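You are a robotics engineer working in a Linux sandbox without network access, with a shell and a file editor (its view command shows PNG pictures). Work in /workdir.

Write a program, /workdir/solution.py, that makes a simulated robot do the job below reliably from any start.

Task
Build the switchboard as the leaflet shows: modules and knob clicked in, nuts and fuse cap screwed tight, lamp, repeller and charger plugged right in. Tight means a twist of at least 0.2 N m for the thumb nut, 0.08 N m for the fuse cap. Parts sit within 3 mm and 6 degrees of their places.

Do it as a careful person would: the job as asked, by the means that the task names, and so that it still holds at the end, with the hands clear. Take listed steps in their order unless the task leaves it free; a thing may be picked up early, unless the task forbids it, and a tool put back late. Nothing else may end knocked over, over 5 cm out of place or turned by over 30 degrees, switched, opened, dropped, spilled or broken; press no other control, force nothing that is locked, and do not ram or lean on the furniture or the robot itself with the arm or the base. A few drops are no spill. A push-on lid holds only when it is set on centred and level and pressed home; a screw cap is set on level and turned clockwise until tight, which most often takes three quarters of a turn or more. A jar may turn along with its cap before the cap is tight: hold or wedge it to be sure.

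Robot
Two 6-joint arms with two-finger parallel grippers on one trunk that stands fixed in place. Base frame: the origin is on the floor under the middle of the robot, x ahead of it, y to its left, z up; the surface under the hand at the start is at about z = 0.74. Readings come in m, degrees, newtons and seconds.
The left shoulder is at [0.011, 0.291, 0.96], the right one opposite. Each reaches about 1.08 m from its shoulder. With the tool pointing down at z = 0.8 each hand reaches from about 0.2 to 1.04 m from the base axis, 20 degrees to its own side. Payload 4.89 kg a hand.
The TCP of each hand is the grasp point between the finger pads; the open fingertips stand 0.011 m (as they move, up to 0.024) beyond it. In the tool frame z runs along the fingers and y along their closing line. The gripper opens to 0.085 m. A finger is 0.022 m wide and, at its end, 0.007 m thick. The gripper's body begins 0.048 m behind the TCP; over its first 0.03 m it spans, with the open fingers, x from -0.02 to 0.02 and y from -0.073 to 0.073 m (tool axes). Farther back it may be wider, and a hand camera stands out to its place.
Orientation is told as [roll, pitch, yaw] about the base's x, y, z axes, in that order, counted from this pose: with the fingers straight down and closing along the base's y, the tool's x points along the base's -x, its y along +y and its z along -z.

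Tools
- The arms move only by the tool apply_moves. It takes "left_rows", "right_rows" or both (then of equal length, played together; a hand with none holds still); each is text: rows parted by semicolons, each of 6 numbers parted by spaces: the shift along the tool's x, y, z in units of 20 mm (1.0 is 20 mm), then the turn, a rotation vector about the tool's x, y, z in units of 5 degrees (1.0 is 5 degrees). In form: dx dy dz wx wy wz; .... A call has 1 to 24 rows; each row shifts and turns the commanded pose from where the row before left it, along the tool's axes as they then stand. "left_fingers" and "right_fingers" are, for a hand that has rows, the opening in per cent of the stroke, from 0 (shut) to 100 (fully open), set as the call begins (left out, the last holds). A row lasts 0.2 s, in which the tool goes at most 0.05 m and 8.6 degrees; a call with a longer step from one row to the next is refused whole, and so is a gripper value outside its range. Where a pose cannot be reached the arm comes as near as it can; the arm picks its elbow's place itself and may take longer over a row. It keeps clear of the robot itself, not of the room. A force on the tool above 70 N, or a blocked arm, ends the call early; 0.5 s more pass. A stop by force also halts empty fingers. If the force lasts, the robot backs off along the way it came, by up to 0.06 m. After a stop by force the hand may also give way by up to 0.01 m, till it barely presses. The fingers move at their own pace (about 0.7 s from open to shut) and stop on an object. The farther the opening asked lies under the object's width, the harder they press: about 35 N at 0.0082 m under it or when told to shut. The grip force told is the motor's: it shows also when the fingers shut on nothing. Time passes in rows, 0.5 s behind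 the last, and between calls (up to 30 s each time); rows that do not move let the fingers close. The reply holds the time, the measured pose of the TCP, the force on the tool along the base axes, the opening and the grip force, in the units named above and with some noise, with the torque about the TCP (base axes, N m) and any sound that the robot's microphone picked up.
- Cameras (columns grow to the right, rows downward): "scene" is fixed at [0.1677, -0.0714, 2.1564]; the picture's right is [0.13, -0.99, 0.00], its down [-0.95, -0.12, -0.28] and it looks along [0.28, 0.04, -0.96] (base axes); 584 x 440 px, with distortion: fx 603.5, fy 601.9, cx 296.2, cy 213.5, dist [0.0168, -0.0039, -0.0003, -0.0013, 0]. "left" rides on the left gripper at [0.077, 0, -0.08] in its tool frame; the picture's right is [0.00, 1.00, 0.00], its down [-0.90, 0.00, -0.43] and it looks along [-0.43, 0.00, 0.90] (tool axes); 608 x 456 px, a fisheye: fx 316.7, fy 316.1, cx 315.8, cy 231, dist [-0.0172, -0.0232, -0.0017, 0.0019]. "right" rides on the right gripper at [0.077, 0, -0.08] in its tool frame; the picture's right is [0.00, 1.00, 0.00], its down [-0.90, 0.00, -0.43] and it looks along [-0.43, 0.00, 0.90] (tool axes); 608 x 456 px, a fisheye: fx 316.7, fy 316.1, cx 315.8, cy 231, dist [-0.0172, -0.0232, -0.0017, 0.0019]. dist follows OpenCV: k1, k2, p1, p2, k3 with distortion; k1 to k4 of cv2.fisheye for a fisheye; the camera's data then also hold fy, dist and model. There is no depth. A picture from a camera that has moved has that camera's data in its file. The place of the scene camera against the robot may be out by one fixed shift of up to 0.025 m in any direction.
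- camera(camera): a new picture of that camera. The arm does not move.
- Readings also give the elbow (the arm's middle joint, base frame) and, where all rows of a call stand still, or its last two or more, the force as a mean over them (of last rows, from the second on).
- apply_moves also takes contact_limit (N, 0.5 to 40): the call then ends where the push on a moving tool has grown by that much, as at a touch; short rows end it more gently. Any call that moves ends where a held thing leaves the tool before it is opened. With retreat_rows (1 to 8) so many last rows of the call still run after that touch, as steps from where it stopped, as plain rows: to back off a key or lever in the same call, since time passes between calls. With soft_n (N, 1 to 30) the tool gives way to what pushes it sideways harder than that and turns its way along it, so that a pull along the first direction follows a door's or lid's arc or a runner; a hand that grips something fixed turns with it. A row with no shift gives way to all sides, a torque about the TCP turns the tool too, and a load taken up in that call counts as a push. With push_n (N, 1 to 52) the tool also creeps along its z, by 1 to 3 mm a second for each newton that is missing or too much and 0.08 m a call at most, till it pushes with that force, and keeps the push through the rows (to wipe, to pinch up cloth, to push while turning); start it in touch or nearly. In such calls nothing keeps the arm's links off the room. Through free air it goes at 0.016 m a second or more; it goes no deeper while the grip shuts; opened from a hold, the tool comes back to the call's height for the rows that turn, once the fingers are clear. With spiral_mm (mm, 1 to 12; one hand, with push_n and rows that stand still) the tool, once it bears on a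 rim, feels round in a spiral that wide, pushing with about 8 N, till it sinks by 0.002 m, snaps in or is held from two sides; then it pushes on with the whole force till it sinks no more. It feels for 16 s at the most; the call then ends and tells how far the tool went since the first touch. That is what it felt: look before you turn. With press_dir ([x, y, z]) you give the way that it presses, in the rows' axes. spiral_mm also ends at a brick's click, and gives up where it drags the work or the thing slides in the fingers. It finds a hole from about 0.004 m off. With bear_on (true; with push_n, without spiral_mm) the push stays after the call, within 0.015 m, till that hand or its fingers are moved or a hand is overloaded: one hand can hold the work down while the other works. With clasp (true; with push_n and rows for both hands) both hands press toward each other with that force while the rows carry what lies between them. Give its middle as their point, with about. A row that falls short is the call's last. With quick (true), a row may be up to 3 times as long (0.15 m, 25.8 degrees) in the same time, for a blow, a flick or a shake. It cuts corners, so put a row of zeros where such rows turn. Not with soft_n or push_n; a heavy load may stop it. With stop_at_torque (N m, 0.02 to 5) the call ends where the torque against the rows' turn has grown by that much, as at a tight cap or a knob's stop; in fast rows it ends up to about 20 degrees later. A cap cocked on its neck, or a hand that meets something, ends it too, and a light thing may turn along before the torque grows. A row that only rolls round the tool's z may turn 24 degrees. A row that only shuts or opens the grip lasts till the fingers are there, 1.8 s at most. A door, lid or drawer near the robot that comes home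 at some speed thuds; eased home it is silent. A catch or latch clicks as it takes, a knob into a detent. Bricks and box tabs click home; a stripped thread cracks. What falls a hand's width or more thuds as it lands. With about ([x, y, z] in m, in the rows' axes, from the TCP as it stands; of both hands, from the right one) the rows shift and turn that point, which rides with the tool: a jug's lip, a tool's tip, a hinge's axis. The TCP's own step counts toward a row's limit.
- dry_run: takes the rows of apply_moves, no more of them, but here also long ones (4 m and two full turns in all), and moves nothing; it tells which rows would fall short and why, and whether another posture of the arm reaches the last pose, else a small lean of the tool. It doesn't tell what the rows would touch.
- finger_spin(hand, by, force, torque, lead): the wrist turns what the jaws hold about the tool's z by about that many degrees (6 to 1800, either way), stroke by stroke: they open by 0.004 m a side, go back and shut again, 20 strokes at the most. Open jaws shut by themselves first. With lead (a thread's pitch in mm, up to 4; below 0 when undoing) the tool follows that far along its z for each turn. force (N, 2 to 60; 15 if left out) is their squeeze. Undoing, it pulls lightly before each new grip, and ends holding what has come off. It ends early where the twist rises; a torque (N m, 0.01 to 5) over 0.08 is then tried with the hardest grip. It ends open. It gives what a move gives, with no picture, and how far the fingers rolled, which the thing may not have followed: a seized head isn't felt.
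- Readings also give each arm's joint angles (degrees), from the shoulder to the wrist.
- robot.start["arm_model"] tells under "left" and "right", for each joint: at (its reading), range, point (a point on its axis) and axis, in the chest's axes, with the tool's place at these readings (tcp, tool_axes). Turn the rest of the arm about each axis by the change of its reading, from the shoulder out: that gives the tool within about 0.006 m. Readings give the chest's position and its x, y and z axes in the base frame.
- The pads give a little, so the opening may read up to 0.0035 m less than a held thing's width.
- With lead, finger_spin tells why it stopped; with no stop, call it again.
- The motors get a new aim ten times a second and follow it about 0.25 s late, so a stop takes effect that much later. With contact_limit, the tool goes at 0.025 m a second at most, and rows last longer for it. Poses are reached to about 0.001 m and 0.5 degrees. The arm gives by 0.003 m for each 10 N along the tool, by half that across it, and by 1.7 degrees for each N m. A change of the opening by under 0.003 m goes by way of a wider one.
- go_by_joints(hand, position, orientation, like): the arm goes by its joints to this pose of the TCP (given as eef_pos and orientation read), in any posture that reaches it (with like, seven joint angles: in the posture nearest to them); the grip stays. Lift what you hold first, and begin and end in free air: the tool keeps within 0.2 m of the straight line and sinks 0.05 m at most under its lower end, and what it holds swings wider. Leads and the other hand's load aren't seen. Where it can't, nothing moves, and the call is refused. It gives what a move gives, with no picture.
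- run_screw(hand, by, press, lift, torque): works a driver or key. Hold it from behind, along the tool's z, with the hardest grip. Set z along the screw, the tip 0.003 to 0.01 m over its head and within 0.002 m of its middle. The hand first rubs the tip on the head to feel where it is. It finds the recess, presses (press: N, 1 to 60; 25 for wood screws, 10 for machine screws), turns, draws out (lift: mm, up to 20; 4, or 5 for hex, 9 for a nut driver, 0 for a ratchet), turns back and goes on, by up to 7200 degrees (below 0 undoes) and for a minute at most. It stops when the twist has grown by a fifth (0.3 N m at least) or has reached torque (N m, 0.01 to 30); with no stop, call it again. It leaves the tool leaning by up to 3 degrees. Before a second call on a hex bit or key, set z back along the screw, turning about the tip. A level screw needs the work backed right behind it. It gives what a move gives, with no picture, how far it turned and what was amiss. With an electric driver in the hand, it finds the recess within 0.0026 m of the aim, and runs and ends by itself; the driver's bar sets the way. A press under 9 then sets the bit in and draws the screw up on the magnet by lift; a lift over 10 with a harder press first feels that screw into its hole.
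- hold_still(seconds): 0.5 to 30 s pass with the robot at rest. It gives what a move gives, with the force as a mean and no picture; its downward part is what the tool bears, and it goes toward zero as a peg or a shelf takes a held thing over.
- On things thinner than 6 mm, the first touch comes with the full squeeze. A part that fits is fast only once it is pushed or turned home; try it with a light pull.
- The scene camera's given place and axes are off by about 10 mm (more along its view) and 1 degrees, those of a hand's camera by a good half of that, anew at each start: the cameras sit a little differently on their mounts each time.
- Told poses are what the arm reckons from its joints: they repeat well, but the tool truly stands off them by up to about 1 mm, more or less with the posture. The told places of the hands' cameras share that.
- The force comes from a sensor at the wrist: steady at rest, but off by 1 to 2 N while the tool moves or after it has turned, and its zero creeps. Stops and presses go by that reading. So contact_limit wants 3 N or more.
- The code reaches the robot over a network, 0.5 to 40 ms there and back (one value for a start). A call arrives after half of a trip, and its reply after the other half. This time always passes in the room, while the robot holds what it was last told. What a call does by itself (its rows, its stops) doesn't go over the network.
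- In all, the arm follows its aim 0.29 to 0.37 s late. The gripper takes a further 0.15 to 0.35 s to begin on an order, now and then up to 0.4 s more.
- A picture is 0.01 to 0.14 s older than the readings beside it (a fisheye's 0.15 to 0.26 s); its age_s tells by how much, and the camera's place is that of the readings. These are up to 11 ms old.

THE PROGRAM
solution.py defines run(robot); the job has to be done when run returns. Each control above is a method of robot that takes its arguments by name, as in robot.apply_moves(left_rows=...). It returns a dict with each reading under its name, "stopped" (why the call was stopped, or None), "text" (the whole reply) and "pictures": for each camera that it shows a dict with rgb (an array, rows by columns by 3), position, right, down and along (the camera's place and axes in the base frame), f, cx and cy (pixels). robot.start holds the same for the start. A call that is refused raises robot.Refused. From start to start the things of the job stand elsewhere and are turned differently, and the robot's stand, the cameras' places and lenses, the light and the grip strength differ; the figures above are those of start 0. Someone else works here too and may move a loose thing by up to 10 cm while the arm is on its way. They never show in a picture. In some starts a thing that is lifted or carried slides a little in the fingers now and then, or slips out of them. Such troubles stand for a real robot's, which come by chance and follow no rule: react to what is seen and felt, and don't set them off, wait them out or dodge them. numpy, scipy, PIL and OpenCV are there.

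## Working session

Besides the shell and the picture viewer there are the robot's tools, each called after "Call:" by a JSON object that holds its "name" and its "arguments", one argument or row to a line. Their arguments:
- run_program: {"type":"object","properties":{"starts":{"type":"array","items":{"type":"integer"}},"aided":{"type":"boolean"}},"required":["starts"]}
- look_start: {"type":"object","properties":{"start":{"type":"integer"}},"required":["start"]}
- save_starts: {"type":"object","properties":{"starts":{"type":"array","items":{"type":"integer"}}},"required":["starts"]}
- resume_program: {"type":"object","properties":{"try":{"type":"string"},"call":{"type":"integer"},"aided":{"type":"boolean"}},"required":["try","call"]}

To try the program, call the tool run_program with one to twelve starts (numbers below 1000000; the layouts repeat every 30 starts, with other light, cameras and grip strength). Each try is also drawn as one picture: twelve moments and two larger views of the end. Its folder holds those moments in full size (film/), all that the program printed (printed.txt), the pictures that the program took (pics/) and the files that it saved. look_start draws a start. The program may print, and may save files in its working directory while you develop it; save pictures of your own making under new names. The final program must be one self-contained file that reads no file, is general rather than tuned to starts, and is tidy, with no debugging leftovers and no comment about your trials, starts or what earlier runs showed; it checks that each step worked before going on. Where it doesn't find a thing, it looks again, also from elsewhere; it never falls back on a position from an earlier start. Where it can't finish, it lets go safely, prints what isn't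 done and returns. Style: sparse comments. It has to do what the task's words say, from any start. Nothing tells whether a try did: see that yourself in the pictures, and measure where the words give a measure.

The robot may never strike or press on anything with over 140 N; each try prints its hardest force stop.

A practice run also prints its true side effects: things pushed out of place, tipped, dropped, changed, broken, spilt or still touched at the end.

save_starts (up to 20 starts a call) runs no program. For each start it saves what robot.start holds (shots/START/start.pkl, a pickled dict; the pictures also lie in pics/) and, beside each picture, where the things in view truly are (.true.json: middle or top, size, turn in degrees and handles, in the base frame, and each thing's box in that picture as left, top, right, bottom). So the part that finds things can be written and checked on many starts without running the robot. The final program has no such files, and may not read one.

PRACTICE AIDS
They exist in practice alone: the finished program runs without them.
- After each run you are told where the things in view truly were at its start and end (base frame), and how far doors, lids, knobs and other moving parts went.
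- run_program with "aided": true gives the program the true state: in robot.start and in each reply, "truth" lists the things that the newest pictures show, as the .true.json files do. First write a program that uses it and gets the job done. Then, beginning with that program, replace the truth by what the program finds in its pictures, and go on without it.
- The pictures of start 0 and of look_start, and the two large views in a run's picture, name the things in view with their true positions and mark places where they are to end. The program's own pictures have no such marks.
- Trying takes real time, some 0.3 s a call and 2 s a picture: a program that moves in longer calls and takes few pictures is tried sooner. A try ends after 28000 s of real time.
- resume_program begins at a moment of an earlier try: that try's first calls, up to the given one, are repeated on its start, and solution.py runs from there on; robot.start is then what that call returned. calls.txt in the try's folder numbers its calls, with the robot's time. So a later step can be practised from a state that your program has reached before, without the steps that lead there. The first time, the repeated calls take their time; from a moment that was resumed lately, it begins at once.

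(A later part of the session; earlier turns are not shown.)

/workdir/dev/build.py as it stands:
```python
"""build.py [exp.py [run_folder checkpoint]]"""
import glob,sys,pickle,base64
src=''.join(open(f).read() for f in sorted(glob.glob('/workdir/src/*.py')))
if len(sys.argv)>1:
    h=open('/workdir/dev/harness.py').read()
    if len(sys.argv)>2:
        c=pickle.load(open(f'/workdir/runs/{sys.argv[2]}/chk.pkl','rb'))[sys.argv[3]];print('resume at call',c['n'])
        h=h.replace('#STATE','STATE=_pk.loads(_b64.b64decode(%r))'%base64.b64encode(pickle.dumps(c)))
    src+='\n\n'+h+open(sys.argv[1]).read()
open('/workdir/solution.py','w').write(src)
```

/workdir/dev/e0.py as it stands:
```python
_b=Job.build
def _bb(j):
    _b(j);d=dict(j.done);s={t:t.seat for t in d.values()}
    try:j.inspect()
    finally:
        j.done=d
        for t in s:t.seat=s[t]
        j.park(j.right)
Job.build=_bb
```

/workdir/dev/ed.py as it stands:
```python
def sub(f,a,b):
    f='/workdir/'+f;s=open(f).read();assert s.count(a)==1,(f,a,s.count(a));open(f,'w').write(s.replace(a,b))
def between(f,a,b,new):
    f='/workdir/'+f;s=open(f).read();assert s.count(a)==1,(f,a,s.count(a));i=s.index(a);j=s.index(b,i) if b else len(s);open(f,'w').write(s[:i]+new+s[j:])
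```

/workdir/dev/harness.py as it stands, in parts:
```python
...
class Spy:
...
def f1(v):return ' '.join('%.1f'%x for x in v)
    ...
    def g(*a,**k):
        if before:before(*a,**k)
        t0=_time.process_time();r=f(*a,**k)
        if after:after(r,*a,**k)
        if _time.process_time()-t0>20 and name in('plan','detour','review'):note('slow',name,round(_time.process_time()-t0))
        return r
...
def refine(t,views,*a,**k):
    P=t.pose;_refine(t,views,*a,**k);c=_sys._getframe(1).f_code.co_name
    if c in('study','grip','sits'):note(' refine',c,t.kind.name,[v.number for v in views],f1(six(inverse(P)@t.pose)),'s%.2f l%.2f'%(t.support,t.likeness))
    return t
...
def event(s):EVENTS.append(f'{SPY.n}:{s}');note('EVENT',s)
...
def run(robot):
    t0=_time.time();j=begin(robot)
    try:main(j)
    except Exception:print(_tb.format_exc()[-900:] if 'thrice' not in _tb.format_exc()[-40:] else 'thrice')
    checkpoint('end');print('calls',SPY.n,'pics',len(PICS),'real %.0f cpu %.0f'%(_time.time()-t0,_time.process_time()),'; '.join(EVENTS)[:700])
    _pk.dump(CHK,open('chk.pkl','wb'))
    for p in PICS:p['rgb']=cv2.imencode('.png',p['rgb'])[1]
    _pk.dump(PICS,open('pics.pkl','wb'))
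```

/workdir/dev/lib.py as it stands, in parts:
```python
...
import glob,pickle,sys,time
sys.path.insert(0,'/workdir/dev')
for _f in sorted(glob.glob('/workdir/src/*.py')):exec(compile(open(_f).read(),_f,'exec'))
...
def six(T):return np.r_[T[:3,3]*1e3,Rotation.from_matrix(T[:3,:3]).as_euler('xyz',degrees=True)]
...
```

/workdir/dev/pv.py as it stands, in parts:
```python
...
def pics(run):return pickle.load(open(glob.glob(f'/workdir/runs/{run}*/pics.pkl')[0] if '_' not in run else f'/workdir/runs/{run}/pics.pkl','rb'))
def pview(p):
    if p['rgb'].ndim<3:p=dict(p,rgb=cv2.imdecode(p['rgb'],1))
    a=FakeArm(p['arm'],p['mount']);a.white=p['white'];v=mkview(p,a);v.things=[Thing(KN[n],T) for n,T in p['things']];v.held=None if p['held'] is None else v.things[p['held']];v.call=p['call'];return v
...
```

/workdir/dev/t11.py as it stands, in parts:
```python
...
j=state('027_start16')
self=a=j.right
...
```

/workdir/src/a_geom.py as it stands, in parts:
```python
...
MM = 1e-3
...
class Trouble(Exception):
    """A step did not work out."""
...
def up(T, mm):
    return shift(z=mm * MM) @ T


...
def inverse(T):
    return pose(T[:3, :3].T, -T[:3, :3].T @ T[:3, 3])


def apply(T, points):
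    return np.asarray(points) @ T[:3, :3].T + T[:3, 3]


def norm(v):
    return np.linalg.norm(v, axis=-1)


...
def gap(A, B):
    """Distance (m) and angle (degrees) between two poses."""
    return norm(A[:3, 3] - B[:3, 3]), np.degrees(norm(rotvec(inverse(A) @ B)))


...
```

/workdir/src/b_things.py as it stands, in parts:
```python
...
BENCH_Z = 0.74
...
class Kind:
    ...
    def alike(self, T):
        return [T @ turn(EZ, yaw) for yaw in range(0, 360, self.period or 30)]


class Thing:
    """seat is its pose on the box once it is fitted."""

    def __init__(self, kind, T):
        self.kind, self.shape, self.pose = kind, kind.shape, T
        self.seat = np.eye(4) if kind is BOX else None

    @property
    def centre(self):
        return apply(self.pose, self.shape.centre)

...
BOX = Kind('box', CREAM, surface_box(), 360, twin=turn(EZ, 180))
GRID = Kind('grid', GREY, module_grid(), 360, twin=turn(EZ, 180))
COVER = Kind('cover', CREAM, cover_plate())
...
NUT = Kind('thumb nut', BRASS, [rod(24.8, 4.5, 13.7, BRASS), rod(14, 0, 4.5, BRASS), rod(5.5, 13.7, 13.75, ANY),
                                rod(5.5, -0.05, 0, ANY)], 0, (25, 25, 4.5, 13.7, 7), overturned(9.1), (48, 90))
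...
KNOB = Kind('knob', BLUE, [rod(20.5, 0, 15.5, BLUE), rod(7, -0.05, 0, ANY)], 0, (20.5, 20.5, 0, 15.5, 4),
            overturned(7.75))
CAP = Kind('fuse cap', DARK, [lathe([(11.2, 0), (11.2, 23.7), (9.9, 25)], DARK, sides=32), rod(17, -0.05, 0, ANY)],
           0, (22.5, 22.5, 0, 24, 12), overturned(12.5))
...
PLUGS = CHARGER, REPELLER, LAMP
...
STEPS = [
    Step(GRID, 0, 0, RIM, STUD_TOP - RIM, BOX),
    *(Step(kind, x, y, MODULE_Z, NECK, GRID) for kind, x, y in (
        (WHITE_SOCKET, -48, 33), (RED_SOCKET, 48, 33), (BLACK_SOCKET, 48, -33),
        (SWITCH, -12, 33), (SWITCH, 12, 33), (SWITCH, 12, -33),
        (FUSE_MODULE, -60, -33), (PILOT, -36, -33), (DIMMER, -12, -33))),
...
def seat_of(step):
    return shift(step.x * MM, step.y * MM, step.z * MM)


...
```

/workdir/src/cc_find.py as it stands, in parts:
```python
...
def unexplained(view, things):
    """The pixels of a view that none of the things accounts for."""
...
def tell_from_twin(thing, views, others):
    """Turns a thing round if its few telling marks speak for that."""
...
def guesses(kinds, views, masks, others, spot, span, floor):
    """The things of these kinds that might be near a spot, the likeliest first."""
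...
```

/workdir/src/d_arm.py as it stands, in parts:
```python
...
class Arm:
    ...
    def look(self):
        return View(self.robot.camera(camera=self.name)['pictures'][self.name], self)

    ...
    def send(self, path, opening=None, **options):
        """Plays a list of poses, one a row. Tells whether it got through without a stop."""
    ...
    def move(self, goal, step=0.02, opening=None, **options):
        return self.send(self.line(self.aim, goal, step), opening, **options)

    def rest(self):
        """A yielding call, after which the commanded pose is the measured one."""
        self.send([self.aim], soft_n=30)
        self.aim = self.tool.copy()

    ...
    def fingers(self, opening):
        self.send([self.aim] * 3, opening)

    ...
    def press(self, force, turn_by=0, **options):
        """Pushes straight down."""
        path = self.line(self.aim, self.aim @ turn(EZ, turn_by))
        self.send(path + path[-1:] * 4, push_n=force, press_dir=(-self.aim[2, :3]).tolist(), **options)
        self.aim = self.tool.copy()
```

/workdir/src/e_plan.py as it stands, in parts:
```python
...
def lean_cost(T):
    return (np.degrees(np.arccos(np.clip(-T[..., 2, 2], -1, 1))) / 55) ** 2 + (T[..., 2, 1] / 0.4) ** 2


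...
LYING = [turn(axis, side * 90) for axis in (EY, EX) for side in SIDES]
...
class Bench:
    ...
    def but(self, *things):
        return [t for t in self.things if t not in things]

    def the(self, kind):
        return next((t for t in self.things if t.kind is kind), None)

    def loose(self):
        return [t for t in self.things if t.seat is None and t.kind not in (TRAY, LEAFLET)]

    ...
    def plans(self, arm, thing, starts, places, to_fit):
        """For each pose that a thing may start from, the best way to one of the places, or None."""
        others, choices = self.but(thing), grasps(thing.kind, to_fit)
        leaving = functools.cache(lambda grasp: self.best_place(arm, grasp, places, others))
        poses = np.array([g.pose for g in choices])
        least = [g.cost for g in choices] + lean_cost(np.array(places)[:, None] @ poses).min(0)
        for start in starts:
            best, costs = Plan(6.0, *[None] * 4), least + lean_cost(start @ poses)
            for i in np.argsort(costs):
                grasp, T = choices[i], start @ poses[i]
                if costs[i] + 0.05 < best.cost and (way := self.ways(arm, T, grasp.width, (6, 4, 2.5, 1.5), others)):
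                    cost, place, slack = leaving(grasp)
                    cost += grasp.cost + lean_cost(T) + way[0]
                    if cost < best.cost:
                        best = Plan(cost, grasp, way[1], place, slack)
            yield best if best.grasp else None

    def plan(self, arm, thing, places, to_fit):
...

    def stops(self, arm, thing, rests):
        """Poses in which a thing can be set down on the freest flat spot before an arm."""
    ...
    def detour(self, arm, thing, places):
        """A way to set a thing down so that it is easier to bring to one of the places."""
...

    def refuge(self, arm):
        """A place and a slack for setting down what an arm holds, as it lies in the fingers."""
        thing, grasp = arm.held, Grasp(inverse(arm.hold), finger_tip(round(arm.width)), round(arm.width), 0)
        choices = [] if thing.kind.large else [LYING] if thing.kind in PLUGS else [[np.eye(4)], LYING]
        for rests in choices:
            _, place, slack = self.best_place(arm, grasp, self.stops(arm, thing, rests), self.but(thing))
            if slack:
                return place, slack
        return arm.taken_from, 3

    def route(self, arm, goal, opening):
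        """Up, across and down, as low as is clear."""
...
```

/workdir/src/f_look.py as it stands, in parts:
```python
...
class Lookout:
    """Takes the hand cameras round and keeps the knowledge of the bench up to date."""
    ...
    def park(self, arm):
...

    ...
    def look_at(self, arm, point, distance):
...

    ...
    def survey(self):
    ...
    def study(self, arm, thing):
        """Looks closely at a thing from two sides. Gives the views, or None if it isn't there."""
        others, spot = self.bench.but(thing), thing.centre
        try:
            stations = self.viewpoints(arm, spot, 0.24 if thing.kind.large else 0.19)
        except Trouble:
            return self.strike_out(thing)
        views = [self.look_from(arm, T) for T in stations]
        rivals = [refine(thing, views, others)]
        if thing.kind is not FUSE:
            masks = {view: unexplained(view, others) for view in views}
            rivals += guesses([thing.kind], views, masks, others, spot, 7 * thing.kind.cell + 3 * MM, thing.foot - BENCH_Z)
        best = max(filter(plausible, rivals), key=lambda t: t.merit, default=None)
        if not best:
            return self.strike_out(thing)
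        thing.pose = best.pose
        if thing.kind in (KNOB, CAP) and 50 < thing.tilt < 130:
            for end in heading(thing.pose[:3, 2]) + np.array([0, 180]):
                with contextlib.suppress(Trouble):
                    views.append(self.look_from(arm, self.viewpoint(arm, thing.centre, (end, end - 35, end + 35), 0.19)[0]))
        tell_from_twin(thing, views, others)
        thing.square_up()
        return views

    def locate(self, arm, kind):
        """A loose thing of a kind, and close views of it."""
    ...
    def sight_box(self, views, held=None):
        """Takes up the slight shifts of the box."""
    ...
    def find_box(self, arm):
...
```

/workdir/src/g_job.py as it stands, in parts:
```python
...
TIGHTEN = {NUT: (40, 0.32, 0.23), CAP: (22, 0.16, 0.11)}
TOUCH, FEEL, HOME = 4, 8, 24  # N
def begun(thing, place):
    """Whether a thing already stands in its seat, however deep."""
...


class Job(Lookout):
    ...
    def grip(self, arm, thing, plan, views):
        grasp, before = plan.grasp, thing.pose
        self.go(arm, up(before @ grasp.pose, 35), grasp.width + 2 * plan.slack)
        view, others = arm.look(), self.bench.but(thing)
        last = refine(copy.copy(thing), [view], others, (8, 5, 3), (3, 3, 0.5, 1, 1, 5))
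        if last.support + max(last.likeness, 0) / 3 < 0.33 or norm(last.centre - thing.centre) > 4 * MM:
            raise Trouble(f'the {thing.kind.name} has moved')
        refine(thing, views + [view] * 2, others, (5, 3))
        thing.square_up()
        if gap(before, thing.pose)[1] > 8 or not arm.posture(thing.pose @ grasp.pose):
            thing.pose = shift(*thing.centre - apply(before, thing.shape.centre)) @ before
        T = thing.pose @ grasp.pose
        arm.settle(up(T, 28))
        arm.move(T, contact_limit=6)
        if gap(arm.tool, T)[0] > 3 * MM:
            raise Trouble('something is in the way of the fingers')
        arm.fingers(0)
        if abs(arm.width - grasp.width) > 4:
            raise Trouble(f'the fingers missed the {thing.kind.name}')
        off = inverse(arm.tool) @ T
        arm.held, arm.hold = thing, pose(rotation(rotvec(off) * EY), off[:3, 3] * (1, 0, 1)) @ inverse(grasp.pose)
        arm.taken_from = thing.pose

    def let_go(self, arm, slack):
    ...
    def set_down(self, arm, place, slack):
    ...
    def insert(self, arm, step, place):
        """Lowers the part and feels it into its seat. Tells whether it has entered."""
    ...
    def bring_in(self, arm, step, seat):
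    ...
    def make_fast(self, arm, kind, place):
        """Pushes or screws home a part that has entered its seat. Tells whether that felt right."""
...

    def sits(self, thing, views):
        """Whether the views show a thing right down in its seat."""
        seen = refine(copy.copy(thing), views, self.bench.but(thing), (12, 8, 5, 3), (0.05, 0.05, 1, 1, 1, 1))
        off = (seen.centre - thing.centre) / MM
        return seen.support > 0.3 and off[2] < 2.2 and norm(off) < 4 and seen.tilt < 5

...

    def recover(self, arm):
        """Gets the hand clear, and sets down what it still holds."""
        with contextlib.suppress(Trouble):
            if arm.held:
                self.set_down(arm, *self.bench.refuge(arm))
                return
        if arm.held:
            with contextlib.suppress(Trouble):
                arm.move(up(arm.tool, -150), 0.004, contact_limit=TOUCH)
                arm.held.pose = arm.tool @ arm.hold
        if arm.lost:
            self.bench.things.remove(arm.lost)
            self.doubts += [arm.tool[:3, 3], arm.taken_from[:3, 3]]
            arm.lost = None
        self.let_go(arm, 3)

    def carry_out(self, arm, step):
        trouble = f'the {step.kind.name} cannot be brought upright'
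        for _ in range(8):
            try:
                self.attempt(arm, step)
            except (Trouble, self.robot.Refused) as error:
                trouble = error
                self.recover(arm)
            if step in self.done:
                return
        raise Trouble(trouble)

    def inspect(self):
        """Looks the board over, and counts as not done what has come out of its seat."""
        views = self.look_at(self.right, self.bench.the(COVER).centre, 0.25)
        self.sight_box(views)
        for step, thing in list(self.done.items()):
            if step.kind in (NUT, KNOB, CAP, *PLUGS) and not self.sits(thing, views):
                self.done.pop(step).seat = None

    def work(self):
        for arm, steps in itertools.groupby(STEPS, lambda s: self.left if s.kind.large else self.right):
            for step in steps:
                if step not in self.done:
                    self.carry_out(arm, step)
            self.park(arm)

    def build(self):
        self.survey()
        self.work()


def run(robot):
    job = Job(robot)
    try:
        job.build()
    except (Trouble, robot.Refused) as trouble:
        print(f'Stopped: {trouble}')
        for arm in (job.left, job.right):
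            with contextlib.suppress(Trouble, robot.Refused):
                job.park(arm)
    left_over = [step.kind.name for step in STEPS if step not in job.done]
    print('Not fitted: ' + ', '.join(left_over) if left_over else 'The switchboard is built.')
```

```bash
cd /workdir && cat > /tmp/e.py <<'EOF'
import sys;sys.path.insert(0,'/workdir/dev')
from ed import *
sub('src/f_look.py','''            rivals += guesses([thing.kind], views, masks, others, spot, 7 * thing.kind.cell + 3 * MM, thing.foot - BENCH_Z)
''','''            span = 0.06 if thing.kind.large else 0.015
            rivals += guesses([thing.kind], views, masks, others, spot, span, thing.foot - BENCH_Z)
''')
between('src/g_job.py','''    def sits(self''','''    def recover(self''','''    def sits(self, thing, seat, views):
        """Whether the views show a thing right down in its seat."""
        self.sight_box(views, thing)
        thing.pose, others = self.bench.the(BOX).pose @ seat, self.bench.but(thing)
        seen = refine(copy.copy(thing), views, others, (12, 8, 5, 3), (0.05, 0.05, 1, 1, 1, 1))
        if thing.kind is GRID:
            tell_from_twin(seen, views, others)
        off = (seen.centre - thing.centre) / MM
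        return seen.support > 0.3 and off[2] < 2.2 and norm(off) < 4 and gap(seen.pose, thing.pose)[1] < 5

    def fit_in(self, arm, step, plan):
        thing, case = arm.held, self.bench.the(BOX)
        seat = min(step.kind.alike(seat_of(step)), key=lambda T: gap(case.pose @ T, plan.place)[1])
        retaken = begun(thing, case.pose @ seat)
        if not retaken:
            arm.clicked = False
            self.bring_in(arm, step, seat)
            if step.kind in TIGHTEN:
                arm.press(FEEL)
                arm.press(5, turn_by=min(120, 165 - arm.roll))
                arm.rest()
        fast = self.make_fast(arm, step.kind, case.pose @ seat)
        thing.pose = case.pose @ seat
        self.let_go(arm, plan.leaving_slack if arm.held else 0)
        if not (self.sits(thing, seat, [arm.look()]) or self.sits(thing, seat, self.look_at(arm, thing.centre, 0.22))):
            raise Trouble(f'the {thing.kind.name} is not down in its seat')
        if not fast and (step.kind in TIGHTEN or not retaken):
            raise Trouble(f'the {thing.kind.name} is not fast')
        if not fast:
            print(f'The {thing.kind.name} is pressed home, but was not heard to click.')
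        thing.seat, self.done[step] = seat, thing

    def attempt(self, arm, step):
        bench = self.bench
        if self.box_in_doubt:
            self.find_box(arm)
        thing, views = self.locate(arm, step.kind)
        places = step.kind.alike(bench.the(BOX).pose @ seat_of(step))
        in_seat = any(begun(thing, place) for place in places)
        if plan := bench.plan(arm, thing, [thing.pose] if in_seat else places, True):
            self.grip(arm, thing, plan, views)
            self.fit_in(arm, step, plan)
        elif plan := not (in_seat or step.kind.large) and bench.detour(arm, thing, places):
            self.grip(arm, thing, plan, views)
            self.set_down(arm, plan.place, plan.leaving_slack)
        else:
            bench.things.append(bench.things.pop(bench.things.index(thing)))
            self.make_room(arm, thing)

    def make_room(self, arm, thing):
        """Sets aside the nearest loose neighbour of a thing."""
        bench = self.bench
        for other in sorted(bench.loose(), key=lambda t: norm(t.centre - thing.centre))[1:]:
            if norm(other.centre - thing.centre) < 0.1 and not other.kind.large and (views := self.study(arm, other)):
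                if plan := bench.aside(arm, other):
                    self.grip(arm, other, plan, views)
                    return self.set_down(arm, plan.place, plan.leaving_slack)
        raise Trouble(f'the {thing.kind.name} cannot be taken')

''')
sub('src/g_job.py','''        grasp, before = plan.grasp, thing.pose
''','''        grasp, before = plan.grasp, thing.pose
        thing.tried.append(grasp)
''')
sub('src/b_things.py','''    """seat is its pose on the box once it is fitted."""
''','''    """seat is its pose on the box once it is fitted, and tried lists the grasps that it was taken with."""
''')
sub('src/b_things.py','''        self.seat = np.eye(4) if kind is BOX else None
''','''        self.seat = np.eye(4) if kind is BOX else None
        self.tried = []
''')
sub('src/e_plan.py','''        least = [g.cost for g in choices] + lean_cost(np.array(places)[:, None] @ poses).min(0)
''','''        own = np.array([g.cost + 0.25 * thing.tried[:-1].count(g) for g in choices])
        least = own + lean_cost(np.array(places)[:, None] @ poses).min(0)
''')
sub('src/e_plan.py','cost += grasp.cost + lean_cost(T) + way[0]','cost += own[i] + lean_cost(T) + way[0]')
sub('src/e_plan.py','''    def refuge(self, arm):''','''    def aside(self, arm, thing):
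        """A way to set a thing down out of the way."""
        return self.plan(arm, thing, self.stops(arm, thing, LYING if thing.kind in PLUGS else [np.eye(4)]), False)

    def refuge(self, arm):''')
sub('src/g_job.py','''        trouble = f'the {step.kind.name} cannot be brought upright'
''','''        trouble, arm.clicked = f'the {step.kind.name} cannot be brought upright', False
''')
between('src/g_job.py','''    def inspect(self''','''def run(robot''','''    def inspect(self):
        """Looks the board over, and counts as not done what has come out of its seat."""
        views = self.look_at(self.right, self.bench.the(COVER).centre, 0.25)
        for step, thing in list(self.done.items()):
            if step.kind in (NUT, KNOB, CAP, *PLUGS) and not self.sits(thing, thing.seat, views):
                self.done.pop(step).seat = None

    def work(self):
        to_do = [step for step in STEPS if step not in self.done]
        for arm, steps in itertools.groupby(to_do, lambda s: self.left if s.kind.large else self.right):
            for step in steps:
                self.carry_out(arm, step)
            if len(self.done) == len(STEPS):
                self.inspect()
            self.park(arm)

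    def build(self):
        self.survey()
        for _ in range(2):
            self.work()


''')
EOF
python /tmp/e.py; : > dev/e0.py; python - <<'EOF'
import sys;sys.path.insert(0,'/workdir/dev')
from pv import *
P=pics('028_start31')
for ids in((19,20),(22,23),(25,26)):
    views=[pview(P[i]) for i in ids];T=views[0].things;thing=[t for t in T if t.kind is GRID][0];others=[t for t in T if t is not thing];spot=thing.centre
    t0=time.time();r=[refine(thing,views,others)];masks={v:unexplained(v,others) for v in views}
    r+=guesses([GRID],views,masks,others,spot,.06,thing.foot-BENCH_Z)
    for t in r:tell_from_twin(t,views,others);print(six(t.pose),'%.2f %.2f %.0f'%(t.support,t.likeness,t.merit))
    print(time.time()-t0)
EOF
```

```text
[ 488.26  277.86  757.52    1.41    4.76 -166.24] 0.49 0.57 4614
[469.12 273.32 756.26  -1.22  -4.86  13.74] 0.83 0.90 10796
[469.1  273.31 756.26  -1.21  -4.88  13.73] 0.80 0.90 10485
0.8197064399719238
[491.39 278.74 757.92  -1.16  -4.77  13.75] 0.55 0.51 4464
[469.2  273.3  756.1   -1.25  -4.83  13.75] 0.82 0.90 10722
[469.19 273.29 756.11  -1.25  -4.84  13.74] 0.80 0.89 10392
0.5932517051696777
[ 490.75  278.41  757.76    0.93    3.33 -166.16] 0.46 0.76 5829
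[482.02 276.36 757.49  -0.83  -3.41  13.83] 0.83 0.90 10811
[482.   276.34 757.48  -0.82  -3.42  13.83] 0.81 0.89 10489
0.5408310890197754
```

```bash
cd /workdir && cat > dev/e5.py <<'EOF'
# recovery test: the harness itself lets some parts fall on the way to the box
_go=Lookout.go;_R={};_SEEN=set()
def _g(j,arm,goal,opening=None):
    if arm.held and _sys._getframe(1).f_code.co_name=='take_aim':
        step=_sys._getframe(1).f_locals['step']
        rng=_R.setdefault(0,np.random.default_rng(int(j.robot.start['pictures']['scene']['rgb'].sum())))
        if step not in _SEEN:
            _SEEN.add(step)
            if rng.random()<(.4 if step.kind.large else .22):
                path=j.bench.route(arm,goal,0);n=min(len(path),int(len(path)*rng.uniform(.45,1.15)))
                arm.send(path[:n]);t=arm.held;w=arm.width
                event('DROP %s at %s'%(t.kind.name,f1(apply(inverse(j.bench.the(BOX).pose),(arm.tool@arm.hold)[:3,3])*1e3)))
                arm.held=None;arm.fingers(w+8);arm.move(up(arm.aim,25));arm.held=t;arm.fingers(0)
    return _go(j,arm,goal,opening)
Lookout.go=_g
EOF
sed -i "s/'; '.join(EVENTS)\[:700\]/len(EVENTS),'events'/" dev/harness.py
cat > dev/ev.sh <<'EOF'
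#!/bin/bash
for r in /workdir/runs/$1*; do echo "== $(basename $r): $(awk '/^[0-9]/{n=$1} /EVENT/{sub(/# EVENT /,""); sub(/TROUBLE the /,"!"); sub(/TROUBLE /,"!"); gsub(/\.[0-9]/,""); sub(/ things/,""); printf "%s:%s; ", n, $0}' $r/log.txt | cut -c1-${2:-900})"; done
EOF
chmod +x dev/ev.sh; python dev/build.py dev/e5.py
```

```text
(no output)
```

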